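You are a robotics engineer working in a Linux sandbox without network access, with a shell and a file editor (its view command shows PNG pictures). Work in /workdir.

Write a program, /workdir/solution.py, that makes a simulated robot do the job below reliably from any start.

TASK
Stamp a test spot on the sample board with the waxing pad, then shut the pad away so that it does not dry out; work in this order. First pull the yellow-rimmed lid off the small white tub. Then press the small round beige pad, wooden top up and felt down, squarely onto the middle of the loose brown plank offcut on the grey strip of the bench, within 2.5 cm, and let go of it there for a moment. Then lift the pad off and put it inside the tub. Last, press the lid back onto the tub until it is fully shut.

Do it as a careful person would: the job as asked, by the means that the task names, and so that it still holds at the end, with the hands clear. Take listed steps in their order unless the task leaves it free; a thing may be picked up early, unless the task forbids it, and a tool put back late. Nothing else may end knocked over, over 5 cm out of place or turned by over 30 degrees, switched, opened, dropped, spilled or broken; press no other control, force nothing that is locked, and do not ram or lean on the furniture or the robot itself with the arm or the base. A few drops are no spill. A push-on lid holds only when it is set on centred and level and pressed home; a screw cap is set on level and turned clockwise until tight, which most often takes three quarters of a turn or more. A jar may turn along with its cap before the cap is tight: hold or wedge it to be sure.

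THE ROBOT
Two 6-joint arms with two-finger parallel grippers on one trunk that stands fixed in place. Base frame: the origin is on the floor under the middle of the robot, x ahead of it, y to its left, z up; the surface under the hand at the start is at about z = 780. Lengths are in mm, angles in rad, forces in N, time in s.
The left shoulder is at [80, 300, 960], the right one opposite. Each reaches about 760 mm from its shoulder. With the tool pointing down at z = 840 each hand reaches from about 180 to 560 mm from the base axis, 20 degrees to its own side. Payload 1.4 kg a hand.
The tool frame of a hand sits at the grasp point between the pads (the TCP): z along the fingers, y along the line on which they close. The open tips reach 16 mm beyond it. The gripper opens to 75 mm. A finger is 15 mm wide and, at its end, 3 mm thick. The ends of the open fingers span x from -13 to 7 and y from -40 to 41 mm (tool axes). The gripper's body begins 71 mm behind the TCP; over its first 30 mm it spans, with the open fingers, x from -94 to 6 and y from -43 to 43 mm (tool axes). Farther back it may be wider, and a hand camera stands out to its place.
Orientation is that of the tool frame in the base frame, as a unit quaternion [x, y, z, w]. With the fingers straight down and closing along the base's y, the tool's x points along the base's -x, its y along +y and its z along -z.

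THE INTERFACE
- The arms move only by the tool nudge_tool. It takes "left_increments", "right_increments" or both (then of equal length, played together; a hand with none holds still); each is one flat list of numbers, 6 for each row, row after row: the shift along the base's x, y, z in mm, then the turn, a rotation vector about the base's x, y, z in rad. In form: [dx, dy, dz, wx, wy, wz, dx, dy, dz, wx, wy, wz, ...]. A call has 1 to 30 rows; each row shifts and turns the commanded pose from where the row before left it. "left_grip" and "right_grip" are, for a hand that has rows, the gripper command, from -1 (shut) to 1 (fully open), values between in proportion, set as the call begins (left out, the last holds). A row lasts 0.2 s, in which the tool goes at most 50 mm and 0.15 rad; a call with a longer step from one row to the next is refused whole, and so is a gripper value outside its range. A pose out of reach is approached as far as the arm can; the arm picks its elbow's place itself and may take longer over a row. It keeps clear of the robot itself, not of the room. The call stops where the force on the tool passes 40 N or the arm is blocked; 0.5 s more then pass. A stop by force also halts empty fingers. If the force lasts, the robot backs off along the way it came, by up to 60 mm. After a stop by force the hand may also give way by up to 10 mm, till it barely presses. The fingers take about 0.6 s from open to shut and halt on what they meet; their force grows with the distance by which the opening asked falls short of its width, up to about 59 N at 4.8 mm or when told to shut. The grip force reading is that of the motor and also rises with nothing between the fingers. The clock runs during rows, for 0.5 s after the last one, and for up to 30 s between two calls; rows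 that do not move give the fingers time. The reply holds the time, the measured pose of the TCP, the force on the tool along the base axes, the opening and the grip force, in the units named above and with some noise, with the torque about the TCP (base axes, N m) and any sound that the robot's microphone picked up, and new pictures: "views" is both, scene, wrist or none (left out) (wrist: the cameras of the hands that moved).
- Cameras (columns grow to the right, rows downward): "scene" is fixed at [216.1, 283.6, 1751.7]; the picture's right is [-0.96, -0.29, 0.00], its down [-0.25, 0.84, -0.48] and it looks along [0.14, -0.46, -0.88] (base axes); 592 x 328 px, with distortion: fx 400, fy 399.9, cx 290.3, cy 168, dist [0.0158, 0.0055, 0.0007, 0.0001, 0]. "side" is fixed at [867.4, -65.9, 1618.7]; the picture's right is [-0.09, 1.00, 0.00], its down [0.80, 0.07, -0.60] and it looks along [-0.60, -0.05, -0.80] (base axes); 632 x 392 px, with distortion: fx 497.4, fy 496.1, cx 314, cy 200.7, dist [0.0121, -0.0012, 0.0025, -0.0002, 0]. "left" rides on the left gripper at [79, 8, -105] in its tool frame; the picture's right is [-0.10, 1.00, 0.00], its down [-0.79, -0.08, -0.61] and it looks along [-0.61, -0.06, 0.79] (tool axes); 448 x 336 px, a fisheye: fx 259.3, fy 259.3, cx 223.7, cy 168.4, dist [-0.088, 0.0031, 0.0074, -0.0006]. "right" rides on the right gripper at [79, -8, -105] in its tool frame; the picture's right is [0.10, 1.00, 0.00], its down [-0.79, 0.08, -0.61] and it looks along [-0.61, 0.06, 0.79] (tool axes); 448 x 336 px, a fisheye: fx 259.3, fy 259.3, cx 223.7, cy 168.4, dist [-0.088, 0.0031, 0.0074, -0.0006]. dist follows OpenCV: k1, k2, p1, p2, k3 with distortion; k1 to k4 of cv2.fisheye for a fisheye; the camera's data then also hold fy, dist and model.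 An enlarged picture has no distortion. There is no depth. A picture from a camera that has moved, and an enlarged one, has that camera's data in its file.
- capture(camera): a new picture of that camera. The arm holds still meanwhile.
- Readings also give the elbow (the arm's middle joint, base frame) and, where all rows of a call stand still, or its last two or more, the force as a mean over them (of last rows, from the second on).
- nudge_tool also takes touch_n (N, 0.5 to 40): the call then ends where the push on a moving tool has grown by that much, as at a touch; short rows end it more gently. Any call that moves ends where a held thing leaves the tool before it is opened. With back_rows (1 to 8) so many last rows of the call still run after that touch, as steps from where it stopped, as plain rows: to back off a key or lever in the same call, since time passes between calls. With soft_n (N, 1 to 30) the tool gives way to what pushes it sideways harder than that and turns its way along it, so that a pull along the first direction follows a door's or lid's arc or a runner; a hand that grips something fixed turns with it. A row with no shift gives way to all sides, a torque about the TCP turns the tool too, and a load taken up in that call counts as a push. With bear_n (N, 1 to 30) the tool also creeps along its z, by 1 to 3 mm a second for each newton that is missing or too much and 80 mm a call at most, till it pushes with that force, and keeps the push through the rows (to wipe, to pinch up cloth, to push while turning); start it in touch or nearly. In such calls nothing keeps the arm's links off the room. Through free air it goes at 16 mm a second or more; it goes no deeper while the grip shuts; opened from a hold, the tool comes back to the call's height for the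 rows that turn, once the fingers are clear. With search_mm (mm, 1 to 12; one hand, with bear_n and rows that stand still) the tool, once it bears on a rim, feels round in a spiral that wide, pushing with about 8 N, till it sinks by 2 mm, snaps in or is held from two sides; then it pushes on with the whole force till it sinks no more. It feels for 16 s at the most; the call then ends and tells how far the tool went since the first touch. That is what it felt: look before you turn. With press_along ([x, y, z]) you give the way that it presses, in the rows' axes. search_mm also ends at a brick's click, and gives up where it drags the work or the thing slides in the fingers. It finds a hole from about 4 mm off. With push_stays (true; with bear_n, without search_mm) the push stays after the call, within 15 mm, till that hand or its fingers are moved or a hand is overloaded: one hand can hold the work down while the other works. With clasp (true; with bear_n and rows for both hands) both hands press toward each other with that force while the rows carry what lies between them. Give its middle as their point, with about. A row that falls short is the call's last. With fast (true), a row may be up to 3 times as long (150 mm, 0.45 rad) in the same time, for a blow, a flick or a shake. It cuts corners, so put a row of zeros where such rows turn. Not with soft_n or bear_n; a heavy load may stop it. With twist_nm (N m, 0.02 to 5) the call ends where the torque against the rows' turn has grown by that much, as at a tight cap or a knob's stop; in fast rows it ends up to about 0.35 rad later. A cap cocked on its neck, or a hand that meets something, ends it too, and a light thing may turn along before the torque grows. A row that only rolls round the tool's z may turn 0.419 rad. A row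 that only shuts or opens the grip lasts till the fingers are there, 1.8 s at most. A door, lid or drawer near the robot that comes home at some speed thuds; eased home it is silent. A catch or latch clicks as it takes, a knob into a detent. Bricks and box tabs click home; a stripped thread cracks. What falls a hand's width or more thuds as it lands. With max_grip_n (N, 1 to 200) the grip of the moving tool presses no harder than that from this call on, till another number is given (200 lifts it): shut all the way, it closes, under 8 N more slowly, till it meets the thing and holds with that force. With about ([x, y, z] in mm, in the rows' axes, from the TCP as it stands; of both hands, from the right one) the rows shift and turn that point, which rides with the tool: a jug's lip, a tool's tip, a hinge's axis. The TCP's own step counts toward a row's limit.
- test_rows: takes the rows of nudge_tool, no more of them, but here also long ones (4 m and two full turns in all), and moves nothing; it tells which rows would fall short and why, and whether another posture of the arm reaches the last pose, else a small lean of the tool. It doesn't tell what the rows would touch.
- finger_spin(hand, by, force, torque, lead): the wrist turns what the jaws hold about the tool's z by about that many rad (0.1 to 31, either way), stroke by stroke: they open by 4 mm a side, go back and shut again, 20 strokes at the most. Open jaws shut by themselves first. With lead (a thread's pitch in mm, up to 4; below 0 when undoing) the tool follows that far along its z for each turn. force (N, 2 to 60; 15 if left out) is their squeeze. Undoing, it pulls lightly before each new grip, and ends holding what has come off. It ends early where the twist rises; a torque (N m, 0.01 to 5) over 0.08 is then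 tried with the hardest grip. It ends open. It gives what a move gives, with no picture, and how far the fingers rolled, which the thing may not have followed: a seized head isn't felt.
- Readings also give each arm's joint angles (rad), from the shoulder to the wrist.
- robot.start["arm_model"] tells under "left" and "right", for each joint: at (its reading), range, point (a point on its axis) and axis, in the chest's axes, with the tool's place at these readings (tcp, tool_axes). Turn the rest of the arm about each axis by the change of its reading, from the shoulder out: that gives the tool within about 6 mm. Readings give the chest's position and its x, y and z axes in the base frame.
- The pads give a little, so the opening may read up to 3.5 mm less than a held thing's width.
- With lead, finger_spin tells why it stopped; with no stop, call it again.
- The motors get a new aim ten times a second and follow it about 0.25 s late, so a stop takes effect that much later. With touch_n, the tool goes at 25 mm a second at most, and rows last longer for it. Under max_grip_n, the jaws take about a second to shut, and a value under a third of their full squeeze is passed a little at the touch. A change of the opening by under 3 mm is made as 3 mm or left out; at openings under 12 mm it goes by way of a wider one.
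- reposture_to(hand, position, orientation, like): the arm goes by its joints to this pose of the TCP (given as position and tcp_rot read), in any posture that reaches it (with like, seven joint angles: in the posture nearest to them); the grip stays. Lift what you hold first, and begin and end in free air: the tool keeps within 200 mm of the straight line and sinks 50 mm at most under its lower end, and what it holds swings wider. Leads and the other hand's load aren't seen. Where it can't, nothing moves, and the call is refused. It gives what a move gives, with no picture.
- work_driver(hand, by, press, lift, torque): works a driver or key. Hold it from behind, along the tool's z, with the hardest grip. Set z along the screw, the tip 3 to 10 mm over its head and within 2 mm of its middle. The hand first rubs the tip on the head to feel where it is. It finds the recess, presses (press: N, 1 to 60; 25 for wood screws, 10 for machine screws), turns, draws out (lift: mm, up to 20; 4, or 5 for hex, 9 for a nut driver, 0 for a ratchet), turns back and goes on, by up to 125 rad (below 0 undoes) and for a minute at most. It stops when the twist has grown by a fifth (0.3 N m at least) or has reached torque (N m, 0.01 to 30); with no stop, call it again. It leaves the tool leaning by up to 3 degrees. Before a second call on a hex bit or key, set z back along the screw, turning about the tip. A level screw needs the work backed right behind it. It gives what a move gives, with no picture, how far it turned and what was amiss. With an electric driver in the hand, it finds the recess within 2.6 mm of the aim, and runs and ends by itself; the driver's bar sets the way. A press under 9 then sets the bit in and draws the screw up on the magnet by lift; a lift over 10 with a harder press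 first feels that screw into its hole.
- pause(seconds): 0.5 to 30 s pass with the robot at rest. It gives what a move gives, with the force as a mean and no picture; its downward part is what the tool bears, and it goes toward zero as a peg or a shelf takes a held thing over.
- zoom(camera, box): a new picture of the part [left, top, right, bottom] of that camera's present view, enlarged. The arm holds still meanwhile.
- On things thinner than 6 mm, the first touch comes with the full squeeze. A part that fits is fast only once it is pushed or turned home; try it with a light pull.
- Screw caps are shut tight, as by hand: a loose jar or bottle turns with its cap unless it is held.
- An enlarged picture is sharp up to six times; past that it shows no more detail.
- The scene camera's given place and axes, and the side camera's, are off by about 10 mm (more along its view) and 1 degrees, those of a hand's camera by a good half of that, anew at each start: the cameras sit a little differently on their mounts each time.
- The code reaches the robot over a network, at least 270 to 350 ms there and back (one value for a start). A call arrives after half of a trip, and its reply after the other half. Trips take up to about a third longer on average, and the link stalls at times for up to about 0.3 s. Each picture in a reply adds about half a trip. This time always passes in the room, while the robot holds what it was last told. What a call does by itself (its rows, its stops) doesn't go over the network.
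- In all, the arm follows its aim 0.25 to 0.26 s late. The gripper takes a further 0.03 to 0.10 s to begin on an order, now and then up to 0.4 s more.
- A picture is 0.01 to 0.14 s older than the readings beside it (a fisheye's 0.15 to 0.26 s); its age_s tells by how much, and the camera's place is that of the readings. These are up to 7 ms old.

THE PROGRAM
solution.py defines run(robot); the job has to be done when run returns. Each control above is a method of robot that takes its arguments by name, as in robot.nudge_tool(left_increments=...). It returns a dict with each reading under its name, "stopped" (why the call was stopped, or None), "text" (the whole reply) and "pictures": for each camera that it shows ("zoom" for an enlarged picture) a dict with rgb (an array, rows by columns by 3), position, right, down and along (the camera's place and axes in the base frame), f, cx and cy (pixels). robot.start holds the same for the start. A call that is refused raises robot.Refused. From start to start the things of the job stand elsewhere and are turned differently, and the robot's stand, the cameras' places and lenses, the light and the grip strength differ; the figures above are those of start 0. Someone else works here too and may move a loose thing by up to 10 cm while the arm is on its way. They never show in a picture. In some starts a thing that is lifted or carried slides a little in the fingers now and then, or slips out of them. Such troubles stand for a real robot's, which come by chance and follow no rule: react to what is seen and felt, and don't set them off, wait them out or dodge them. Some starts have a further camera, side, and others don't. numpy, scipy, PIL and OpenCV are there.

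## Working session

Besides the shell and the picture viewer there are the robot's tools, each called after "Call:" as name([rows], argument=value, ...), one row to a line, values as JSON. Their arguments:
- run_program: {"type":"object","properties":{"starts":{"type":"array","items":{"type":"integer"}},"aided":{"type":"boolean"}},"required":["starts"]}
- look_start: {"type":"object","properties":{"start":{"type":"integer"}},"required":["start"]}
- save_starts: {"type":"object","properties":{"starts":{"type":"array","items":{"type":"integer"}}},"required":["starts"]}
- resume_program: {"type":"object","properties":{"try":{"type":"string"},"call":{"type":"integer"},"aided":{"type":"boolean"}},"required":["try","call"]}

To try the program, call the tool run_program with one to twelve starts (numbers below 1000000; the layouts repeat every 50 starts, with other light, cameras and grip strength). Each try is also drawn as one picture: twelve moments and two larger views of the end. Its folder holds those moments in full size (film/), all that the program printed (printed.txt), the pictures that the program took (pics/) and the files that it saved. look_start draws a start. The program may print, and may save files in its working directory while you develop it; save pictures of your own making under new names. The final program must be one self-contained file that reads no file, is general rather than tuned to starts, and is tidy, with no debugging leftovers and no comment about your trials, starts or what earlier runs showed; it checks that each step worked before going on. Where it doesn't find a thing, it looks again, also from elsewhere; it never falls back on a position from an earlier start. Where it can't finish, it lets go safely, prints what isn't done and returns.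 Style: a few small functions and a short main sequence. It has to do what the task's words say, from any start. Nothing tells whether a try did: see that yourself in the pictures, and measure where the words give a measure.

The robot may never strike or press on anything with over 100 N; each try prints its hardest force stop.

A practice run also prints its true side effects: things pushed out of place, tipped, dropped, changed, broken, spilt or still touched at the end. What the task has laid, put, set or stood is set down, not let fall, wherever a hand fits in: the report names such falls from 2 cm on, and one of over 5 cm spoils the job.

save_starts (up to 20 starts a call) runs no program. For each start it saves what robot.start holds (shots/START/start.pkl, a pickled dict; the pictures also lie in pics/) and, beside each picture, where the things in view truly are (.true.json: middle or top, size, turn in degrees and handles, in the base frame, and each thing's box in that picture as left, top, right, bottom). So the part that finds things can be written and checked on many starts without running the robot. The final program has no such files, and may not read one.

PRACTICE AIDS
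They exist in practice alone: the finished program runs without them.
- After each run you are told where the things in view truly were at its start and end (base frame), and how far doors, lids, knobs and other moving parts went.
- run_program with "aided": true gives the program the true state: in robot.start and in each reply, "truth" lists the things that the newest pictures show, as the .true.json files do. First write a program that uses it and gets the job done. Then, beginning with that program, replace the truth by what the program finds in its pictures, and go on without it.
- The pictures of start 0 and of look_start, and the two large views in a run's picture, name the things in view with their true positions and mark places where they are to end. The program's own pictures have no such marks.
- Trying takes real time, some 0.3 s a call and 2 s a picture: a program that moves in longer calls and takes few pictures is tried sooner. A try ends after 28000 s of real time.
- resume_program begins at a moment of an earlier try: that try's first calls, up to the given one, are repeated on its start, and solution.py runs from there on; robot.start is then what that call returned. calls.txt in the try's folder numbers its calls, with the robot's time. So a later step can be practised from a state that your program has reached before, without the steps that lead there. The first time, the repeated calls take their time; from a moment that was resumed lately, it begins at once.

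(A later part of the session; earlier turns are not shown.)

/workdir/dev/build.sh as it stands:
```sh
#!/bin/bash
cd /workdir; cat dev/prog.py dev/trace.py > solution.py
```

Call:
run_program(starts=[1016,1017,1018,1019,1020,1021,1022,1023,1025,1026,1029,1030])

```text
start 1016: the program ran to its end; ended at 258 s after 158 calls; force stops 0; side effects: none; picture: runs/069_start1016/film.png
truly, at the start (base frame, mm): wood filler tub middle [489.0, -76.0, 825.0], turned 137.0 degrees; felt wax pad middle [460.0, 66.0, 796.0], turned -5.0 degrees; plank offcut middle [586.0, 322.0, 787.0], turned 16.0 degrees; lid middle [489.0, -76.0, 868.0], turned 137.0 degrees; moisture meter middle [545.0, -500.0, 791.0], turned 180.0 degrees; floor wax tin middle [520.0, 580.0, 794.0], turned 90.0 degrees; rubber mallet middle [790.0, 270.0, 827.0], turned 98.0 degrees; tape measure middle [765.0, 50.0, 831.0], turned 120.0 degrees
truly, at the end (base frame, mm): wood filler tub middle [483.0, -83.0, 825.0], turned 136.0 degrees; felt wax pad middle [486.0, -83.0, 800.0], turned -9.0 degrees; plank offcut middle [586.0, 322.0, 787.0], turned 16.0 degrees; floor wax tin middle [520.0, 580.0, 794.0], turned 90.0 degrees; moisture meter middle [545.0, -500.0, 791.0], turned 180.0 degrees
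truly, parts that move: spray bottle trigger turns from 0 (shut) to 20 (open) degrees: -0 at the start, -0 to -0 on the way, -0 at the end
Done.

start 1017: the program ran to its end; ended at 284 s after 177 calls; force stops 0; side effects: none; picture: runs/069_start1017/film.png
truly, at the start (base frame, mm): wood filler tub middle [403.0, -104.0, 825.0], turned 113.0 degrees; felt wax pad middle [395.0, 171.0, 796.0], turned -16.0 degrees; plank offcut middle [533.0, 277.0, 787.0], turned -178.0 degrees; lid middle [403.0, -104.0, 868.0], turned 113.0 degrees; moisture meter middle [495.0, -500.0, 791.0], turned 180.0 degrees; floor wax tin middle [470.0, 580.0, 794.0], turned 90.0 degrees; rubber mallet middle [740.0, 270.0, 827.0], turned 98.0 degrees; tape measure middle [715.0, 50.0, 831.0], turned 120.0 degrees; spray bottle middle [750.0, 570.0, 933.0], turned -100.0 degrees
truly, at the end (base frame, mm): wood filler tub middle [401.0, -113.0, 825.0], turned 112.0 degrees; felt wax pad middle [401.0, -113.0, 800.0], turned -39.0 degrees; plank offcut middle [533.0, 277.0, 787.0], turned -177.0 degrees; floor wax tin middle [470.0, 580.0, 794.0], turned 90.0 degrees; moisture meter middle [495.0, -500.0, 791.0], turned 180.0 degrees; lid middle [401.0, -113.0, 868.0], turned 112.0 degrees
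truly, parts that move: spray bottle trigger turns from 0 (shut) to 20 (open) degrees: -0 at the start, -0 to -0 on the way, -0 at the end
stamp: stopped in row 7 (left hand): the held thing left the tool; the commanded pose is now the measured one
Done.

start 1018: the program ran to its end; ended at 254 s after 155 calls; force stops 0; side effects: none; picture: runs/069_start1018/film.png
truly, at the start (base frame, mm): wood filler tub middle [495.0, -6.0, 825.0], turned 96.0 degrees; felt wax pad middle [474.0, 133.0, 796.0], turned -71.0 degrees; plank offcut middle [480.0, 311.0, 787.0], turned -48.0 degrees; moisture meter middle [495.0, -500.0, 791.0], turned 180.0 degrees; floor wax tin middle [470.0, 580.0, 794.0], turned 90.0 degrees; lid middle [495.0, -6.0, 868.0], turned 96.0 degrees; rubber mallet middle [740.0, 270.0, 827.0], turned 98.0 degrees; tape measure middle [715.0, 50.0, 831.0], turned 120.0 degrees; spray bottle middle [750.0, 570.0, 933.0], turned -100.0 degrees
truly, at the end (base frame, mm): wood filler tub middle [492.0, -18.0, 825.0], turned 96.0 degrees; felt wax pad middle [493.0, -28.0, 800.0], turned -89.0 degrees; plank offcut middle [481.0, 311.0, 787.0], turned -48.0 degrees; floor wax tin middle [470.0, 580.0, 794.0], turned 90.0 degrees; moisture meter middle [495.0, -500.0, 791.0], turned 180.0 degrees
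truly, parts that move: spray bottle trigger turns from 0 (shut) to 20 (open) degrees: -0 at the start, -0 to -0 on the way, -0 at the end
Done.

start 1019: the program ran to its end; ended at 258 s after 158 calls; force stops 0; side effects: none; picture: runs/069_start1019/film.png
truly, at the start (base frame, mm): wood filler tub middle [416.0, -69.0, 825.0], turned -22.0 degrees; felt wax pad middle [340.0, 242.0, 796.0], turned -79.0 degrees; plank offcut middle [486.0, 167.0, 787.0], turned -3.0 degrees; moisture meter middle [445.0, -500.0, 791.0], turned 180.0 degrees; lid middle [416.0, -69.0, 868.0], turned -22.0 degrees; rubber mallet middle [690.0, 270.0, 827.0], turned 98.0 degrees; floor wax tin middle [420.0, 580.0, 794.0], turned 90.0 degrees; tape measure middle [665.0, 50.0, 831.0], turned 120.0 degrees; spray bottle middle [700.0, 570.0, 933.0], turned -100.0 degrees; tapping block middle [770.0, -88.0, 813.0], turned 38.0 degrees
truly, at the end (base frame, mm): wood filler tub middle [409.0, -79.0, 825.0], turned -21.0 degrees; felt wax pad middle [409.0, -70.0, 800.0], turned -111.0 degrees; plank offcut middle [486.0, 167.0, 787.0], turned -3.0 degrees; floor wax tin middle [420.0, 580.0, 794.0], turned 90.0 degrees; moisture meter middle [445.0, -500.0, 791.0], turned 180.0 degrees; spray bottle trigger middle [706.0, 606.0, 1023.0], turned to -0.0 degrees (shut 0.0, open 20.0); spray bottle middle [700.0, 570.0, 933.0], turned -100.0 degrees; rubber mallet middle [690.0, 270.0, 827.0], turned 98.0 degrees
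truly, parts that move: spray bottle trigger turns from 0 (shut) to 20 (open) degrees: -0 at the start, -0 to -0 on the way, -0 at the end
Done.

start 1020: the program ran to its end; ended at 277 s after 173 calls; force stops 0; side effects: none; picture: runs/069_start1020/film.png
truly, at the start (base frame, mm): wood filler tub middle [432.0, -98.0, 825.0], turned 34.0 degrees; felt wax pad middle [380.0, 48.0, 796.0], turned -107.0 degrees; plank offcut middle [522.0, 273.0, 787.0], turned -66.0 degrees; lid middle [432.0, -98.0, 868.0], turned 34.0 degrees; floor wax tin middle [470.0, 530.0, 794.0], turned 90.0 degrees; moisture meter middle [495.0, -550.0, 791.0], turned 180.0 degrees; rubber mallet middle [740.0, 220.0, 827.0], turned 98.0 degrees; spray bottle middle [750.0, 520.0, 933.0], turned -100.0 degrees; tape measure middle [715.0, 0.0, 831.0], turned 120.0 degrees
truly, at the end (base frame, mm): wood filler tub middle [426.0, -101.0, 825.0], turned 34.0 degrees; felt wax pad middle [423.0, -99.0, 800.0], turned -116.0 degrees; plank offcut middle [522.0, 273.0, 787.0], turned -66.0 degrees; floor wax tin middle [470.0, 530.0, 794.0], turned 90.0 degrees; moisture meter middle [495.0, -550.0, 791.0], turned 180.0 degrees; lid middle [426.0, -101.0, 868.0], turned 30.0 degrees
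truly, parts that move: spray bottle trigger turns from 0 (shut) to 20 (open) degrees: -0 at the start, -0 to -0 on the way, -0 at the end
stow_pad: the pad is no longer where it was
Done.

start 1021: the program ran to its end; ended at 271 s after 163 calls; force stops 0; side effects: none; picture: runs/069_start1021/film.png
truly, at the start (base frame, mm): wood filler tub middle [581.0, -200.0, 825.0], turned 67.0 degrees; felt wax pad middle [436.0, 216.0, 796.0], turned 27.0 degrees; plank offcut middle [591.0, 65.0, 787.0], turned -1.0 degrees; lid middle [581.0, -200.0, 868.0], turned 67.0 degrees; floor wax tin middle [520.0, 530.0, 794.0], turned 90.0 degrees; moisture meter middle [545.0, -550.0, 791.0], turned 180.0 degrees; rubber mallet middle [790.0, 220.0, 827.0], turned 98.0 degrees
truly, at the end (base frame, mm): wood filler tub middle [580.0, -210.0, 825.0], turned 64.0 degrees; felt wax pad middle [584.0, -214.0, 800.0], turned 5.0 degrees; plank offcut middle [590.0, 65.0, 787.0], turned -1.0 degrees; floor wax tin middle [520.0, 530.0, 794.0], turned 90.0 degrees; moisture meter middle [545.0, -550.0, 791.0], turned 180.0 degrees; lid middle [580.0, -210.0, 868.0], turned 67.0 degrees
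truly, parts that move: spray bottle trigger turns from 0 (shut) to 20 (open) degrees: -0 at the start, -0 to -0 on the way, -0 at the end
Done.

start 1022: the program ran to its end; ended at 249 s after 152 calls; force stops 0; side effects: none; picture: runs/069_start1022/film.png
truly, at the start (base frame, mm): wood filler tub middle [449.0, -106.0, 825.0], turned 167.0 degrees; felt wax pad middle [540.0, 23.0, 796.0], turned 26.0 degrees; plank offcut middle [594.0, 202.0, 787.0], turned 3.0 degrees; lid middle [449.0, -106.0, 868.0], turned 167.0 degrees; floor wax tin middle [520.0, 480.0, 794.0], turned 90.0 degrees; moisture meter middle [545.0, -600.0, 791.0], turned 180.0 degrees; rubber mallet middle [790.0, 170.0, 827.0], turned 98.0 degrees; spray bottle middle [800.0, 470.0, 933.0], turned -100.0 degrees; tape measure middle [765.0, -50.0, 831.0], turned 120.0 degrees
truly, at the end (base frame, mm): wood filler tub middle [447.0, -111.0, 825.0], turned 170.0 degrees; felt wax pad middle [449.0, -122.0, 800.0], turned 8.0 degrees; plank offcut middle [593.0, 202.0, 787.0], turned 3.0 degrees; floor wax tin middle [520.0, 480.0, 794.0], turned 90.0 degrees; moisture meter middle [545.0, -600.0, 791.0], turned 180.0 degrees; lid middle [447.0, -111.0, 868.0], turned 169.0 degrees
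truly, parts that move: spray bottle trigger turns from 0 (shut) to 20 (open) degrees: -0 at the start, -0 to -0 on the way, -0 at the end
Done.

start 1023: the program ran to its end; ended at 268 s after 164 calls; force stops 0; side effects: none; picture: runs/069_start1023/film.png
truly, at the start (base frame, mm): wood filler tub middle [421.0, -110.0, 825.0], turned 44.0 degrees; felt wax pad middle [390.0, 154.0, 796.0], turned -93.0 degrees; plank offcut middle [535.0, 220.0, 787.0], turned -173.0 degrees; lid middle [421.0, -110.0, 868.0], turned 44.0 degrees; moisture meter middle [495.0, -500.0, 791.0], turned 180.0 degrees; floor wax tin middle [470.0, 580.0, 794.0], turned 90.0 degrees; rubber mallet middle [740.0, 270.0, 827.0], turned 98.0 degrees; tape measure middle [715.0, 50.0, 831.0], turned 120.0 degrees; spray bottle middle [750.0, 570.0, 933.0], turned -100.0 degrees
truly, at the end (base frame, mm): wood filler tub middle [434.0, -111.0, 825.0], turned 47.0 degrees; felt wax pad middle [432.0, -111.0, 800.0], turned -117.0 degrees; plank offcut middle [535.0, 220.0, 787.0], turned -173.0 degrees; moisture meter middle [495.0, -500.0, 791.0], turned 180.0 degrees; floor wax tin middle [470.0, 580.0, 794.0], turned 90.0 degrees; lid middle [434.0, -111.0, 868.0], turned 47.0 degrees
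truly, parts that move: spray bottle trigger turns from 0 (shut) to 20 (open) degrees: -0 at the start, -0 to -0 on the way, -0 at the end
Done.

start 1025: the program ran to its end; ended at 287 s after 178 calls; force stops 0; side effects: none; picture: runs/069_start1025/film.png
truly, at the start (base frame, mm): wood filler tub middle [531.0, -106.0, 825.0], turned -11.0 degrees; felt wax pad middle [383.0, 245.0, 796.0], turned 135.0 degrees; plank offcut middle [521.0, 136.0, 787.0], turned 179.0 degrees; lid middle [531.0, -106.0, 868.0], turned -11.0 degrees; moisture meter middle [495.0, -500.0, 791.0], turned 180.0 degrees; floor wax tin middle [470.0, 580.0, 794.0], turned 90.0 degrees; rubber mallet middle [740.0, 270.0, 827.0], turned 98.0 degrees; tape measure middle [715.0, 50.0, 831.0], turned 120.0 degrees; spray bottle middle [750.0, 570.0, 933.0], turned -100.0 degrees
truly, at the end (base frame, mm): wood filler tub middle [521.0, -112.0, 825.0], turned -11.0 degrees; felt wax pad middle [521.0, -114.0, 800.0], turned 93.0 degrees; plank offcut middle [521.0, 136.0, 787.0], turned 179.0 degrees; floor wax tin middle [470.0, 580.0, 794.0], turned 90.0 degrees; moisture meter middle [495.0, -500.0, 791.0], turned 180.0 degrees
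truly, parts that move: spray bottle trigger turns from 0 (shut) to 20 (open) degrees: -0 at the start, -0 to -0 on the way, -0 at the end
stamp: the pad is no longer where it was
Done.

start 1026: the program ran to its end; ended at 283 s after 177 calls; force stops 0; side effects: none; picture: runs/069_start1026/film.png
truly, at the start (base frame, mm): wood filler tub middle [483.0, -200.0, 825.0], turned 69.0 degrees; felt wax pad middle [335.0, -42.0, 796.0], turned 173.0 degrees; plank offcut middle [453.0, 218.0, 787.0], turned 170.0 degrees; lid middle [483.0, -200.0, 868.0], turned 69.0 degrees; floor wax tin middle [420.0, 530.0, 794.0], turned 90.0 degrees; moisture meter middle [445.0, -550.0, 791.0], turned 180.0 degrees; rubber mallet middle [690.0, 220.0, 827.0], turned 98.0 degrees; spray bottle middle [700.0, 520.0, 933.0], turned -100.0 degrees; tape measure middle [665.0, 0.0, 831.0], turned 120.0 degrees; tapping block middle [770.0, -138.0, 813.0], turned 38.0 degrees; spray bottle trigger middle [706.0, 556.0, 1023.0], turned to -0.0 degrees (shut 0.0, open 20.0)
truly, at the end (base frame, mm): wood filler tub middle [476.0, -204.0, 825.0], turned 68.0 degrees; felt wax pad middle [478.0, -208.0, 800.0], turned 164.0 degrees; plank offcut middle [453.0, 218.0, 787.0], turned 170.0 degrees; floor wax tin middle [420.0, 530.0, 794.0], turned 90.0 degrees; moisture meter middle [445.0, -550.0, 791.0], turned 180.0 degrees; lid middle [476.0, -204.0, 868.0], turned 65.0 degrees; spray bottle middle [700.0, 520.0, 933.0], turned -100.0 degrees
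truly, parts that move: spray bottle trigger turns from 0 (shut) to 20 (open) degrees: -0 at the start, -0 to -0 on the way, -0 at the end
stow_pad: the pad is not quite where the overview showed it
Done.

start 1029: the program ran to its end; ended at 273 s after 162 calls; force stops 1, the hardest at 40 N; side effects: none; picture: runs/069_start1029/film.png
truly, at the start (base frame, mm): wood filler tub middle [382.0, -95.0, 825.0], turned -67.0 degrees; felt wax pad middle [339.0, 117.0, 796.0], turned -168.0 degrees; plank offcut middle [482.0, 115.0, 787.0], turned -10.0 degrees; lid middle [382.0, -95.0, 868.0], turned -67.0 degrees; floor wax tin middle [420.0, 530.0, 794.0], turned 90.0 degrees; moisture meter middle [445.0, -550.0, 791.0], turned 180.0 degrees; rubber mallet middle [690.0, 220.0, 827.0], turned 98.0 degrees; spray bottle middle [700.0, 520.0, 933.0], turned -100.0 degrees; tape measure middle [665.0, 0.0, 831.0], turned 120.0 degrees; tapping block middle [770.0, -138.0, 813.0], turned 38.0 degrees; spray bottle trigger middle [706.0, 556.0, 1023.0], turned to -0.0 degrees (shut 0.0, open 20.0)
truly, at the end (base frame, mm): wood filler tub middle [375.0, -102.0, 825.0], turned -66.0 degrees; felt wax pad middle [379.0, -90.0, 800.0], turned 169.0 degrees; plank offcut middle [482.0, 115.0, 787.0], turned -10.0 degrees; floor wax tin middle [420.0, 530.0, 794.0], turned 90.0 degrees; moisture meter middle [445.0, -550.0, 791.0], turned 180.0 degrees; spray bottle middle [700.0, 520.0, 933.0], turned -100.0 degrees; lid middle [375.0, -102.0, 868.0], turned -64.0 degrees
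truly, parts that move: spray bottle trigger turns from 0 (shut) to 20 (open) degrees: -0 at the start, -0 to -0 on the way, -0 at the end
Done.

start 1030: the program ran to its end; ended at 301 s after 176 calls; force stops 0; side effects: none; picture: runs/069_start1030/film.png
truly, at the start (base frame, mm): wood filler tub middle [640.0, 39.0, 825.0], turned 178.0 degrees; felt wax pad middle [521.0, 63.0, 796.0], turned 63.0 degrees; plank offcut middle [522.0, 285.0, 787.0], turned -70.0 degrees; moisture meter middle [545.0, -500.0, 791.0], turned 180.0 degrees; floor wax tin middle [520.0, 580.0, 794.0], turned 90.0 degrees; lid middle [640.0, 39.0, 868.0], turned 178.0 degrees; rubber mallet middle [790.0, 270.0, 827.0], turned 98.0 degrees; tape measure middle [765.0, 50.0, 831.0], turned 120.0 degrees
truly, at the end (base frame, mm): wood filler tub middle [633.0, 35.0, 825.0], turned 179.0 degrees; felt wax pad middle [645.0, 37.0, 800.0], turned 81.0 degrees; plank offcut middle [522.0, 285.0, 787.0], turned -70.0 degrees; floor wax tin middle [520.0, 580.0, 794.0], turned 90.0 degrees; moisture meter middle [545.0, -500.0, 791.0], turned 180.0 degrees
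truly, parts that move: spray bottle trigger turns from 0 (shut) to 20 (open) degrees: -0 at the start, -0 to -0 on the way, -0 at the end
stamp: the pad is no longer where it was
Done.
```

```bash
cd /workdir && python3 dev/verify.py '069*' >/dev/null; cat runs/069_start1029/printed.txt; tail -22 runs/069_start1029/calls.txt | tr '\n' ';'; bash dev/build.sh
```

```text
Done.
141 234.0 s nudge_tool;142 236.1 s nudge_tool;143 236.5 s capture;144 238.6 s nudge_tool;145 240.5 s nudge_tool;146 242.4 s nudge_tool;147 244.5 s nudge_tool;148 246.5 s nudge_tool;149 246.9 s capture;150 249.5 s nudge_tool;151 251.2 s nudge_tool;152 253.5 s nudge_tool;153 256.3 s nudge_tool;154 258.1 s nudge_tool;155 260.6 s nudge_tool;156 261.9 s nudge_tool;157 263.0 s nudge_tool;158 264.5 s nudge_tool;159 266.6 s nudge_tool;160 268.7 s nudge_tool;161 270.6 s nudge_tool;162 272.5 s nudge_tool;
```

View /workdir/viz/verify.png

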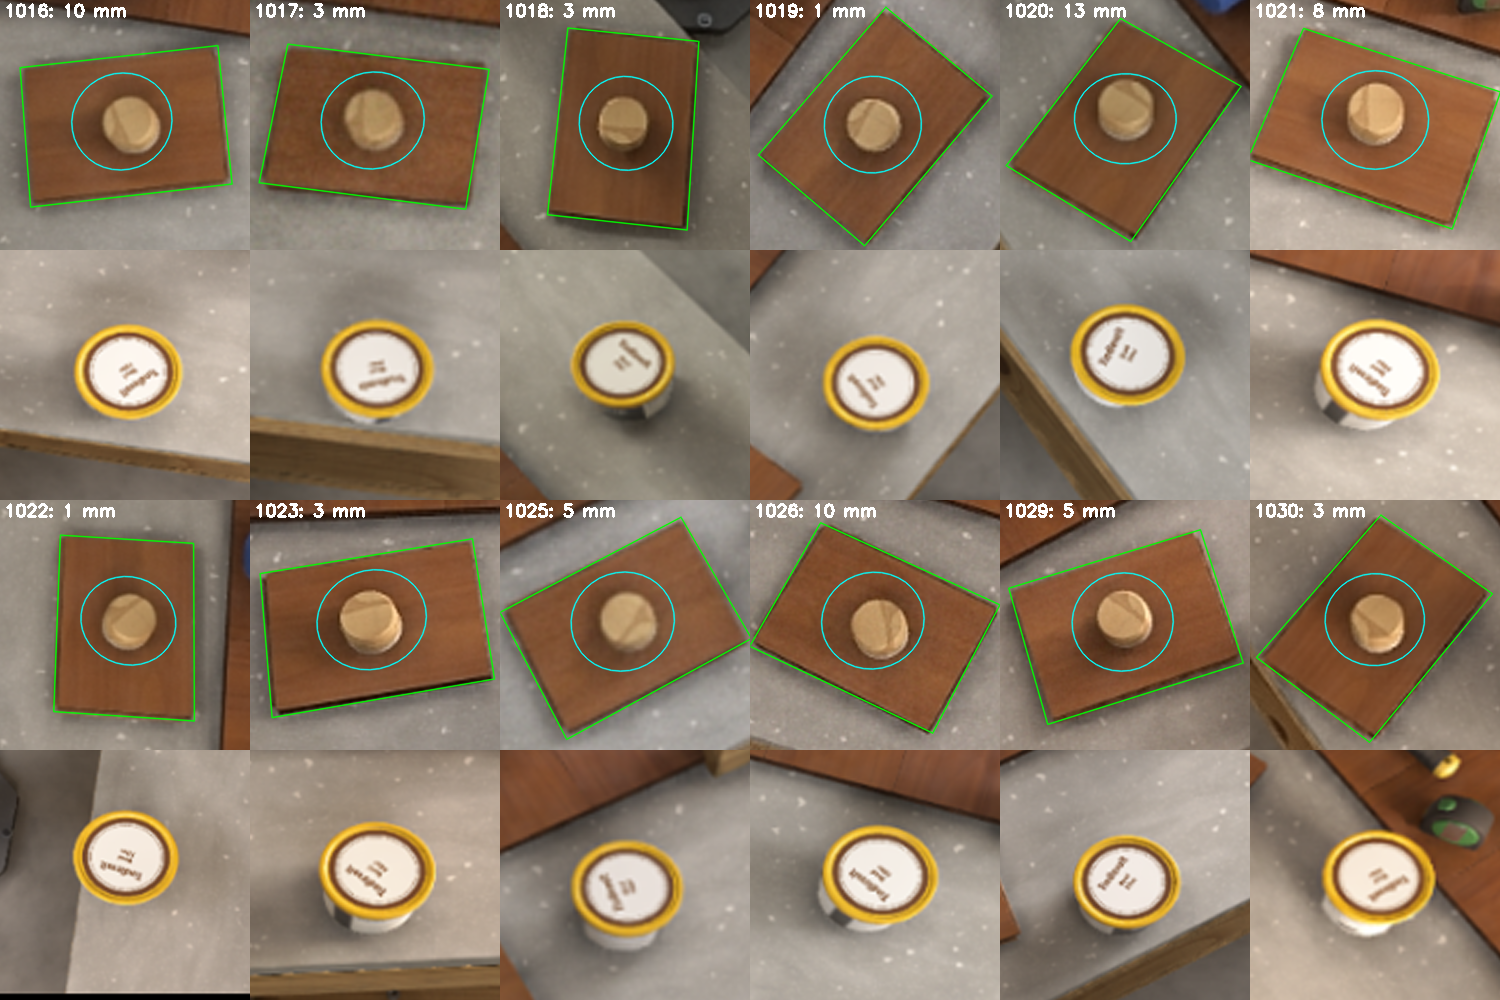

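Call:
run_program(starts=[1029], aided=true)

```text
start 1029: the program ran to its end; ended at 267 s after 158 calls; force stops 0; side effects: none; picture: runs/070_start1029/film.png
truly, at the start (base frame, mm): wood filler tub middle [382.0, -95.0, 825.0], turned -67.0 degrees; felt wax pad middle [339.0, 117.0, 796.0], turned -168.0 degrees; plank offcut middle [482.0, 115.0, 787.0], turned -10.0 degrees; lid middle [382.0, -95.0, 868.0], turned -67.0 degrees; floor wax tin middle [420.0, 530.0, 794.0], turned 90.0 degrees; moisture meter middle [445.0, -550.0, 791.0], turned 180.0 degrees; rubber mallet middle [690.0, 220.0, 827.0], turned 98.0 degrees; spray bottle middle [700.0, 520.0, 933.0], turned -100.0 degrees; tape measure middle [665.0, 0.0, 831.0], turned 120.0 degrees; tapping block middle [770.0, -138.0, 813.0], turned 38.0 degrees; spray bottle trigger middle [706.0, 556.0, 1023.0], turned to -0.0 degrees (shut 0.0, open 20.0)
truly, at the end (base frame, mm): wood filler tub middle [379.0, -103.0, 825.0], turned -65.0 degrees; felt wax pad middle [385.0, -95.0, 800.0], turned 175.0 degrees; plank offcut middle [482.0, 115.0, 787.0], turned -10.0 degrees; floor wax tin middle [420.0, 530.0, 794.0], turned 90.0 degrees; moisture meter middle [445.0, -550.0, 791.0], turned 180.0 degrees; spray bottle middle [700.0, 520.0, 933.0], turned -100.0 degrees; lid middle [379.0, -103.0, 868.0], turned -64.0 degrees
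truly, parts that move: spray bottle trigger turns from 0 (shut) to 20 (open) degrees: -0 at the start, -0 to -0 on the way, -0 at the end
Done.
```

```bash
cd /workdir && cat > solution.py <<'E'
def run(robot):
    print([l[:150] for l in robot.start["text"].splitlines() if l.startswith(("stop", "heard", "time"))])
E
python3 - <<'E'
import re
def L(r):
    a=[l.split() for l in open(f'runs/{r}/calls.txt')]; t=[0]+[float(x[1]) for x in a]
    return ' '.join(f"{x[0]}c" if x[3]=='capture' else f"{t[i+1]-t[i]:.1f}" for i,x in enumerate(a))
print(L('069_start1029')); print(); print(L('070_start1029'))
E
```

```text
1.4 2.1 1.0 2.0 2.0 1.4 2.2 1.0 1.9 2.0 2.0 12c 2.8 2.4 2.3 2.2 2.1 2.1 19c 20c 2.9 1.5 23c 24c 2.8 1.5 27c 28c 2.4 1.5 1.5 1.6 1.1 1.7 1.1 1.3 1.3 1.3 1.3 1.5 1.6 1.7 1.9 1.4 1.5 1.7 1.3 1.5 2.3 2.4 2.4 3.3 1.5 1.3 1.2 56c 57c 1.6 1.9 2.0 1.9 2.3 63c 2.3 65c 2.3 67c 2.5 2.0 2.5 2.7 1.9 1.5 2.3 1.8 2.3 2.3 2.3 1.3 2.0 1.7 2.1 2.0 1.9 85c 86c 1.8 1.1 89c 90c 91c 1.6 1.9 2.0 2.2 2.3 97c 2.2 99c 2.3 101c 2.4 1.5 1.5 2.4 3.5 107c 3.0 2.3 2.7 1.4 2.5 1.3 2.3 2.1 2.1 1.9 118c 119c 1.5 1.1 1.6 123c 124c 4.1 1.6 127c 1.9 1.5 130c 1.7 132c 1.5 2.8 2.0 1.6 2.7 1.2 1.3 2.1 2.2 2.1 143c 2.1 1.9 1.9 2.1 2.0 149c 2.6 1.7 2.3 2.8 1.8 2.5 1.3 1.1 1.5 2.1 2.1 1.9 1.9

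1.3 2.1 1.1 1.9 2.0 1.3 2.0 1.2 1.9 1.9 1.9 12c 2.7 2.3 2.3 2.0 2.1 2.2 19c 20c 2.8 1.5 23c 24c 2.7 26c 27c 2.6 1.5 1.5 1.2 1.5 1.2 1.3 1.3 1.5 1.5 1.5 1.5 1.6 2.0 1.5 1.5 1.7 1.4 1.5 2.4 2.3 2.4 3.4 1.6 1.3 1.1 54c 55c 1.6 2.0 1.9 1.8 2.3 61c 2.3 63c 2.3 65c 2.4 2.1 1.8 2.8 1.9 1.5 1.9 1.7 2.3 2.3 2.4 2.0 2.0 1.7 2.1 1.9 1.9 83c 84c 1.8 1.1 87c 88c 89c 1.7 2.0 1.9 2.1 2.3 95c 2.4 97c 2.3 99c 2.5 2.0 2.5 3.5 104c 3.1 2.3 2.8 1.6 2.3 1.4 2.3 2.2 2.1 1.9 115c 116c 1.8 1.1 1.4 120c 121c 3.9 123c 1.9 1.5 126c 1.8 128c 1.6 2.7 2.0 1.6 2.7 1.3 1.1 2.2 2.0 2.1 139c 1.8 1.8 1.9 2.1 1.9 145c 2.6 1.7 2.5 2.7 1.7 2.2 1.3 1.2 1.5 2.2 2.1 2.0 1.9
```

Call:
resume_program(try="069_start1029", call=60)

```text
start 1029: the program ran to its end; ended at 98 s after 0 calls; force stops 0; side effects: filler tub/cap is still touched; picture: runs/071_start1029/film.png
truly, at the start (base frame, mm): wood filler tub middle [382.0, -95.0, 825.0], turned -67.0 degrees; felt wax pad middle [339.0, 117.0, 796.0], turned -168.0 degrees; plank offcut middle [482.0, 115.0, 787.0], turned -10.0 degrees; lid middle [382.0, -95.0, 868.0], turned -67.0 degrees; floor wax tin middle [420.0, 530.0, 794.0], turned 90.0 degrees; moisture meter middle [445.0, -550.0, 791.0], turned 180.0 degrees; rubber mallet middle [690.0, 220.0, 827.0], turned 98.0 degrees; spray bottle middle [700.0, 520.0, 933.0], turned -100.0 degrees; tape measure middle [665.0, 0.0, 831.0], turned 120.0 degrees; tapping block middle [770.0, -138.0, 813.0], turned 38.0 degrees; spray bottle trigger middle [706.0, 556.0, 1023.0], turned to -0.0 degrees (shut 0.0, open 20.0)
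truly, at the end (base frame, mm): wood filler tub middle [378.0, -98.0, 825.0], turned -66.0 degrees; felt wax pad middle [339.0, 117.0, 796.0], turned -168.0 degrees; plank offcut middle [482.0, 115.0, 787.0], turned -10.0 degrees; lid middle [447.0, -247.0, 902.0], turned -91.0 degrees; moisture meter middle [445.0, -550.0, 791.0], turned 180.0 degrees; floor wax tin middle [420.0, 530.0, 794.0], turned 90.0 degrees; rubber mallet middle [690.0, 220.0, 827.0], turned 98.0 degrees; tape measure middle [665.0, 0.0, 831.0], turned 120.0 degrees; tapping block middle [770.0, -138.0, 813.0], turned 38.0 degrees; spray bottle middle [700.0, 520.0, 933.0], turned -100.0 degrees
truly, parts that move: spray bottle trigger turns from 0 (shut) to 20 (open) degrees: -0 at the start, -0 to -0 on the way, -0 at the end
['time: 97.6']
```

Call:
resume_program(try="069_start1029", call=154)

```text
start 1029: the program ran to its end; ended at 263 s after 0 calls; force stops 0; side effects: filler tub/cap is still touched; picture: runs/072_start1029/film.png
truly, at the start (base frame, mm): wood filler tub middle [382.0, -95.0, 825.0], turned -67.0 degrees; felt wax pad middle [339.0, 117.0, 796.0], turned -168.0 degrees; plank offcut middle [482.0, 115.0, 787.0], turned -10.0 degrees; lid middle [382.0, -95.0, 868.0], turned -67.0 degrees; floor wax tin middle [420.0, 530.0, 794.0], turned 90.0 degrees; moisture meter middle [445.0, -550.0, 791.0], turned 180.0 degrees; rubber mallet middle [690.0, 220.0, 827.0], turned 98.0 degrees; spray bottle middle [700.0, 520.0, 933.0], turned -100.0 degrees; tape measure middle [665.0, 0.0, 831.0], turned 120.0 degrees; tapping block middle [770.0, -138.0, 813.0], turned 38.0 degrees; spray bottle trigger middle [706.0, 556.0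, 1023.0], turned to -0.0 degrees (shut 0.0, open 20.0)
truly, at the end (base frame, mm): wood filler tub middle [372.0, -100.0, 825.0], turned -63.0 degrees; felt wax pad middle [385.0, -112.0, 800.0], turned -180.0 degrees; plank offcut middle [483.0, 115.0, 787.0], turned -10.0 degrees; lid middle [372.0, -100.0, 868.0], turned -62.0 degrees; floor wax tin middle [420.0, 530.0, 794.0], turned 90.0 degrees; tape measure middle [665.0, 0.0, 831.0], turned 120.0 degrees; tapping block middle [770.0, -138.0, 813.0], turned 38.0 degrees; spray bottle middle [700.0, 520.0, 933.0], turned -100.0 degrees; spray bottle trigger middle [706.0, 556.0, 1023.0], turned to -0.0 degrees (shut 0.0, open 20.0)
truly, parts that move: spray bottle trigger turns from 0 (shut) to 20 (open) degrees: -0 at the start, -0 to -0 on the way, -0 at the end
['time: 263.3', 'heard: snap']
```

```bash
cd /workdir && cp dev/prog.py solution.py && cmp solution.py runs/069_start1016/solution.py && echo same
```

```text
same
```

Call:
run_program(starts=[2000,2006,2028,2031,2032,2033,2034,2035,2036,2038,2039,2049])

```text
start 2000: the program ran to its end; ended at 265 s after 160 calls; force stops 0; side effects: none; picture: runs/073_start2000/film.png
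truly, at the start (base frame, mm): wood filler tub middle [458.0, -253.0, 825.0], turned 24.0 degrees; felt wax pad middle [331.0, 47.0, 796.0], turned -165.0 degrees; plank offcut middle [488.0, 38.0, 787.0], turned -172.0 degrees; lid middle [458.0, -253.0, 868.0], turned 24.0 degrees; floor wax tin middle [420.0, 480.0, 794.0], turned 90.0 degrees; rubber mallet middle [690.0, 170.0, 827.0], turned 98.0 degrees; spray bottle middle [700.0, 470.0, 933.0], turned -100.0 degrees; moisture meter middle [445.0, -600.0, 791.0], turned 180.0 degrees; spray bottle trigger middle [706.0, 506.0, 1023.0], turned to -0.0 degrees (shut 0.0, open 20.0); tape measure middle [665.0, -50.0, 831.0], turned 120.0 degrees; masking tape middle [830.0, 370.0, 810.0], turned 90.0 degrees
truly, at the end (base frame, mm): wood filler tub middle [441.0, -265.0, 825.0], turned 25.0 degrees; felt wax pad middle [433.0, -255.0, 800.0], turned -177.0 degrees; plank offcut middle [488.0, 38.0, 787.0], turned -172.0 degrees; floor wax tin middle [420.0, 480.0, 794.0], turned 90.0 degrees; moisture meter middle [445.0, -600.0, 791.0], turned 180.0 degrees; lid middle [441.0, -265.0, 868.0], turned 20.0 degrees
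truly, parts that move: spray bottle trigger turns from 0 (shut) to 20 (open) degrees: -0 at the start, -0 to -0 on the way, -0 at the end
Done.

start 2006: the program ran to its end; ended at 283 s after 180 calls; force stops 0; side effects: none; picture: runs/073_start2006/film.png
truly, at the start (base frame, mm): wood filler tub middle [564.0, -32.0, 825.0], turned -90.0 degrees; felt wax pad middle [422.0, -32.0, 796.0], turned 5.0 degrees; plank offcut middle [553.0, 158.0, 787.0], turned 72.0 degrees; floor wax tin middle [520.0, 530.0, 794.0], turned 90.0 degrees; moisture meter middle [545.0, -550.0, 791.0], turned 180.0 degrees; lid middle [564.0, -32.0, 868.0], turned -90.0 degrees; rubber mallet middle [790.0, 220.0, 827.0], turned 98.0 degrees
truly, at the end (base frame, mm): wood filler tub middle [561.0, -38.0, 825.0], turned -90.0 degrees; felt wax pad middle [561.0, -40.0, 800.0], turned 14.0 degrees; plank offcut middle [553.0, 158.0, 787.0], turned 72.0 degrees; floor wax tin middle [520.0, 530.0, 794.0], turned 90.0 degrees; moisture meter middle [545.0, -550.0, 791.0], turned 180.0 degrees
truly, parts that move: spray bottle trigger turns from 0 (shut) to 20 (open) degrees: -0 at the start, -0 to -0 on the way, -0 at the end
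stamp: the pad is not quite where the overview showed it
Done.

start 2028: the program ran to its end; ended at 616 s after 363 calls; force stops 0; side effects: none; picture: runs/073_start2028/film.png
truly, at the start (base frame, mm): wood filler tub middle [654.0, -159.0, 825.0], turned -134.0 degrees; felt wax pad middle [514.0, -30.0, 796.0], turned 67.0 degrees; plank offcut middle [587.0, 199.0, 787.0], turned 89.0 degrees; floor wax tin middle [520.0, 530.0, 794.0], turned 90.0 degrees; lid middle [654.0, -159.0, 868.0], turned -134.0 degrees; moisture meter middle [545.0, -550.0, 791.0], turned 180.0 degrees; rubber mallet middle [790.0, 220.0, 827.0], turned 98.0 degrees
truly, at the end (base frame, mm): wood filler tub middle [644.0, -166.0, 825.0], turned -137.0 degrees; felt wax pad middle [645.0, -163.0, 800.0], turned 63.0 degrees; plank offcut middle [587.0, 199.0, 787.0], turned 89.0 degrees; floor wax tin middle [520.0, 530.0, 794.0], turned 90.0 degrees; moisture meter middle [545.0, -550.0, 791.0], turned 180.0 degrees
truly, parts that move: spray bottle trigger turns from 0 (shut) to 20 (open) degrees: -0 at the start, -0 to -0 on the way, -0 at the end
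shut_tub: the lid is not to be seen
shut_tub: the lid is not to be seen
shut_tub: the lid did not snap home
shut_tub: the lid did not snap home
shut_tub: the lid did not snap home
shut_tub: the lid did not snap home
shut_tub: the lid did not snap home
shut_tub: the lid did not snap home
Not done: shutting the tub

start 2031: the program ran to its end; ended at 300 s after 176 calls; force stops 0; side effects: none; picture: runs/073_start2031/film.png
truly, at the start (base frame, mm): wood filler tub middle [571.0, -186.0, 825.0], turned -27.0 degrees; felt wax pad middle [446.0, -49.0, 796.0], turned 131.0 degrees; plank offcut middle [544.0, 178.0, 787.0], turned 176.0 degrees; lid middle [571.0, -186.0, 868.0], turned -27.0 degrees; floor wax tin middle [470.0, 530.0, 794.0], turned 90.0 degrees; moisture meter middle [495.0, -550.0, 791.0], turned 180.0 degrees; rubber mallet middle [740.0, 220.0, 827.0], turned 98.0 degrees; spray bottle middle [750.0, 520.0, 933.0], turned -100.0 degrees; tape measure middle [715.0, 0.0, 831.0], turned 120.0 degrees
truly, at the end (base frame, mm): wood filler tub middle [573.0, -204.0, 825.0], turned -31.0 degrees; felt wax pad middle [569.0, -203.0, 800.0], turned 135.0 degrees; plank offcut middle [544.0, 178.0, 787.0], turned 176.0 degrees; floor wax tin middle [470.0, 530.0, 794.0], turned 90.0 degrees; moisture meter middle [495.0, -550.0, 791.0], turned 180.0 degrees; lid middle [573.0, -204.0, 868.0], turned -31.0 degrees
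truly, parts that move: spray bottle trigger turns from 0 (shut) to 20 (open) degrees: -0 at the start, -0 to -0 on the way, -0 at the end
stow_pad: the pad is no longer where it was
Done.

start 2032: the program ran to its end; ended at 359 s after 239 calls; force stops 0; side effects: none; picture: runs/073_start2032/film.png
truly, at the start (base frame, mm): wood filler tub middle [482.0, -118.0, 825.0], turned 9.0 degrees; felt wax pad middle [433.0, 162.0, 796.0], turned 125.0 degrees; plank offcut middle [575.0, 217.0, 787.0], turned -175.0 degrees; lid middle [482.0, -118.0, 868.0], turned 9.0 degrees; floor wax tin middle [520.0, 530.0, 794.0], turned 90.0 degrees; moisture meter middle [545.0, -550.0, 791.0], turned 180.0 degrees; rubber mallet middle [790.0, 220.0, 827.0], turned 98.0 degrees
truly, at the end (base frame, mm): wood filler tub middle [477.0, -125.0, 825.0], turned 9.0 degrees; felt wax pad middle [590.0, 68.0, 808.0], turned -1.0 degrees; plank offcut middle [575.0, 217.0, 787.0], turned -175.0 degrees; floor wax tin middle [520.0, 530.0, 794.0], turned 90.0 degrees; moisture meter middle [545.0, -550.0, 791.0], turned 180.0 degrees; lid middle [477.0, -125.0, 868.0], turned 13.0 degrees
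truly, parts that move: spray bottle trigger turns from 0 (shut) to 20 (open) degrees: -0 at the start, -0 to -0 on the way, -0 at the end
stow_pad: stopped in row 7 (left hand): the held thing left the tool; the commanded pose is now the measured one
stow_pad: the upturned pad is not to be seen
stow_pad: the upturned pad is not to be seen
stow_pad: the upturned pad is not to be seen
stow_pad: the pad is not quite where the overview showed it
stow_pad: the pad is not to be seen
stow_pad: the upturned pad is not to be seen
stow_pad: the upturned pad is not to be seen
Not done: putting the pad away

start 2033: the program ran to its end; ended at 276 s after 172 calls; force stops 0; side effects: none; picture: runs/073_start2033/film.png
truly, at the start (base frame, mm): wood filler tub middle [473.0, -226.0, 825.0], turned -112.0 degrees; felt wax pad middle [350.0, 59.0, 796.0], turned 40.0 degrees; plank offcut middle [483.0, 271.0, 787.0], turned 135.0 degrees; lid middle [473.0, -226.0, 868.0], turned -112.0 degrees; floor wax tin middle [420.0, 530.0, 794.0], turned 90.0 degrees; moisture meter middle [445.0, -550.0, 791.0], turned 180.0 degrees; rubber mallet middle [690.0, 220.0, 827.0], turned 98.0 degrees; spray bottle middle [700.0, 520.0, 933.0], turned -100.0 degrees; tape measure middle [665.0, 0.0, 831.0], turned 120.0 degrees; tapping block middle [770.0, -138.0, 813.0], turned 38.0 degrees; spray bottle trigger middle [706.0, 556.0, 1023.0], turned to -0.0 degrees (shut 0.0, open 20.0)
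truly, at the end (base frame, mm): wood filler tub middle [466.0, -240.0, 825.0], turned -109.0 degrees; felt wax pad middle [468.0, -241.0, 800.0], turned 26.0 degrees; plank offcut middle [483.0, 271.0, 787.0], turned 135.0 degrees; floor wax tin middle [420.0, 530.0, 794.0], turned 90.0 degrees; moisture meter middle [445.0, -550.0, 791.0], turned 180.0 degrees; lid middle [466.0, -240.0, 868.0], turned -112.0 degrees; spray bottle middle [700.0, 520.0, 933.0], turned -100.0 degrees
truly, parts that move: spray bottle trigger turns from 0 (shut) to 20 (open) degrees: -0 at the start, -0 to -0 on the way, -0 at the end
stamp: the pad is no longer where it was
Done.

start 2034: the program ran to its end; ended at 250 s after 160 calls; force stops 0; side effects: none; picture: runs/073_start2034/film.png
truly, at the start (base frame, mm): wood filler tub middle [428.0, -132.0, 825.0], turned 12.0 degrees; felt wax pad middle [398.0, 30.0, 796.0], turned 137.0 degrees; plank offcut middle [464.0, 240.0, 787.0], turned -154.0 degrees; lid middle [428.0, -132.0, 868.0], turned 12.0 degrees; floor wax tin middle [470.0, 530.0, 794.0], turned 90.0 degrees; moisture meter middle [495.0, -550.0, 791.0], turned 180.0 degrees; rubber mallet middle [740.0, 220.0, 827.0], turned 98.0 degrees; spray bottle middle [750.0, 520.0, 933.0], turned -100.0 degrees; tape measure middle [715.0, 0.0, 831.0], turned 120.0 degrees
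truly, at the end (base frame, mm): wood filler tub middle [422.0, -139.0, 825.0], turned 11.0 degrees; felt wax pad middle [425.0, -143.0, 800.0], turned 120.0 degrees; plank offcut middle [464.0, 241.0, 787.0], turned -154.0 degrees; floor wax tin middle [470.0, 530.0, 794.0], turned 90.0 degrees; moisture meter middle [495.0, -550.0, 791.0], turned 180.0 degrees; lid middle [422.0, -139.0, 868.0], turned 11.0 degrees
truly, parts that move: spray bottle trigger turns from 0 (shut) to 20 (open) degrees: -0 at the start, -0 to -0 on the way, -0 at the end
Done.

start 2035: the program ran to its end; ended at 313 s after 180 calls; force stops 0; side effects: none; picture: runs/073_start2035/film.png
truly, at the start (base frame, mm): wood filler tub middle [566.0, -189.0, 825.0], turned 144.0 degrees; felt wax pad middle [454.0, -18.0, 796.0], turned -116.0 degrees; plank offcut middle [547.0, 179.0, 787.0], turned -69.0 degrees; lid middle [566.0, -189.0, 868.0], turned 144.0 degrees; floor wax tin middle [520.0, 480.0, 794.0], turned 90.0 degrees; moisture meter middle [545.0, -600.0, 791.0], turned 180.0 degrees; rubber mallet middle [790.0, 170.0, 827.0], turned 98.0 degrees; spray bottle middle [800.0, 470.0, 933.0], turned -100.0 degrees
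truly, at the end (base frame, mm): wood filler tub middle [560.0, -196.0, 825.0], turned 146.0 degrees; felt wax pad middle [563.0, -199.0, 800.0], turned -122.0 degrees; plank offcut middle [547.0, 179.0, 787.0], turned -69.0 degrees; floor wax tin middle [520.0, 480.0, 794.0], turned 90.0 degrees; moisture meter middle [545.0, -600.0, 791.0], turned 180.0 degrees; lid middle [560.0, -196.0, 868.0], turned 141.0 degrees
truly, parts that move: spray bottle trigger turns from 0 (shut) to 20 (open) degrees: -0 at the start, -0 to -0 on the way, -0 at the end
stow_pad: stopped in row 5 (left hand): the held thing left the tool; the commanded pose is now the measured one
Done.

start 2036: the program ran to its end; ended at 268 s after 162 calls; force stops 0; side effects: none; picture: runs/073_start2036/film.png
truly, at the start (base frame, mm): wood filler tub middle [584.0, -65.0, 825.0], turned -162.0 degrees; felt wax pad middle [451.0, -85.0, 796.0], turned 62.0 degrees; plank offcut middle [475.0, 196.0, 787.0], turned -83.0 degrees; floor wax tin middle [470.0, 480.0, 794.0], turned 90.0 degrees; lid middle [584.0, -65.0, 868.0], turned -162.0 degrees; moisture meter middle [495.0, -600.0, 791.0], turned 180.0 degrees; rubber mallet middle [740.0, 170.0, 827.0], turned 98.0 degrees; spray bottle middle [750.0, 470.0, 933.0], turned -100.0 degrees; tape measure middle [715.0, -50.0, 831.0], turned 120.0 degrees; spray bottle trigger middle [756.0, 506.0, 1023.0], turned to -0.0 degrees (shut 0.0, open 20.0); tapping block middle [820.0, -188.0, 813.0], turned 38.0 degrees
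truly, at the end (base frame, mm): wood filler tub middle [576.0, -75.0, 825.0], turned -162.0 degrees; felt wax pad middle [586.0, -79.0, 800.0], turned 66.0 degrees; plank offcut middle [475.0, 196.0, 787.0], turned -83.0 degrees; floor wax tin middle [470.0, 480.0, 794.0], turned 90.0 degrees; moisture meter middle [495.0, -600.0, 791.0], turned 180.0 degrees
truly, parts that move: spray bottle trigger turns from 0 (shut) to 20 (open) degrees: -0 at the start, -0 to -0 on the way, -0 at the end
Done.

start 2038: the program ran to its end; ended at 258 s after 156 calls; force stops 0; side effects: none; picture: runs/073_start2038/film.png
truly, at the start (base frame, mm): wood filler tub middle [425.0, -204.0, 825.0], turned 105.0 degrees; felt wax pad middle [478.0, 3.0, 796.0], turned -151.0 degrees; plank offcut middle [468.0, 176.0, 787.0], turned -106.0 degrees; lid middle [425.0, -204.0, 868.0], turned 105.0 degrees; floor wax tin middle [420.0, 480.0, 794.0], turned 90.0 degrees; rubber mallet middle [690.0, 170.0, 827.0], turned 98.0 degrees; spray bottle middle [700.0, 470.0, 933.0], turned -100.0 degrees; moisture meter middle [445.0, -600.0, 791.0], turned 180.0 degrees; spray bottle trigger middle [706.0, 506.0, 1023.0], turned to -0.0 degrees (shut 0.0, open 20.0); tape measure middle [665.0, -50.0, 831.0], turned 120.0 degrees; masking tape middle [830.0, 370.0, 810.0], turned 90.0 degrees
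truly, at the end (base frame, mm): wood filler tub middle [411.0, -217.0, 825.0], turned 101.0 degrees; felt wax pad middle [421.0, -217.0, 800.0], turned -172.0 degrees; plank offcut middle [468.0, 176.0, 787.0], turned -106.0 degrees; floor wax tin middle [420.0, 480.0, 794.0], turned 90.0 degrees; moisture meter middle [445.0, -600.0, 791.0], turned 180.0 degrees; lid middle [411.0, -217.0, 868.0], turned 101.0 degrees; spray bottle middle [700.0, 470.0, 933.0], turned -100.0 degrees
truly, parts that move: spray bottle trigger turns from 0 (shut) to 20 (open) degrees: -0 at the start, -0 to -0 on the way, -0 at the end
Done.

start 2039: the program ran to its end; ended at 262 s after 161 calls; force stops 0; side effects: none; picture: runs/073_start2039/film.png
truly, at the start (base frame, mm): wood filler tub middle [579.0, -71.0, 825.0], turned 29.0 degrees; felt wax pad middle [459.0, 198.0, 796.0], turned 175.0 degrees; plank offcut middle [583.0, 143.0, 787.0], turned 180.0 degrees; floor wax tin middle [520.0, 530.0, 794.0], turned 90.0 degrees; lid middle [579.0, -71.0, 868.0], turned 29.0 degrees; moisture meter middle [545.0, -550.0, 791.0], turned 180.0 degrees; rubber mallet middle [790.0, 220.0, 827.0], turned 98.0 degrees
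truly, at the end (base frame, mm): wood filler tub middle [575.0, -73.0, 825.0], turned 30.0 degrees; felt wax pad middle [574.0, -73.0, 800.0], turned 158.0 degrees; plank offcut middle [582.0, 143.0, 787.0], turned 180.0 degrees; floor wax tin middle [520.0, 530.0, 794.0], turned 90.0 degrees; moisture meter middle [545.0, -550.0, 791.0], turned 180.0 degrees
truly, parts that move: spray bottle trigger turns from 0 (shut) to 20 (open) degrees: -0 at the start, -0 to -0 on the way, -0 at the end
Done.

start 2049: the program ran to its end; ended at 269 s after 163 calls; force stops 0; side effects: none; picture: runs/073_start2049/film.png
truly, at the start (base frame, mm): wood filler tub middle [603.0, -151.0, 825.0], turned -90.0 degrees; felt wax pad middle [385.0, 10.0, 796.0], turned 102.0 degrees; plank offcut middle [510.0, 182.0, 787.0], turned -85.0 degrees; lid middle [603.0, -151.0, 868.0], turned -90.0 degrees; floor wax tin middle [470.0, 530.0, 794.0], turned 90.0 degrees; moisture meter middle [495.0, -550.0, 791.0], turned 180.0 degrees; rubber mallet middle [740.0, 220.0, 827.0], turned 98.0 degrees; spray bottle middle [750.0, 520.0, 933.0], turned -100.0 degrees; tape measure middle [715.0, 0.0, 831.0], turned 120.0 degrees
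truly, at the end (base frame, mm): wood filler tub middle [598.0, -162.0, 825.0], turned -93.0 degrees; felt wax pad middle [593.0, -159.0, 800.0], turned 106.0 degrees; plank offcut middle [510.0, 182.0, 787.0], turned -85.0 degrees; floor wax tin middle [470.0, 530.0, 794.0], turned 90.0 degrees; moisture meter middle [495.0, -550.0, 791.0], turned 180.0 degrees
truly, parts that move: spray bottle trigger turns from 0 (shut) to 20 (open) degrees: -0 at the start, -0 to -0 on the way, -0 at the end
Done.
```

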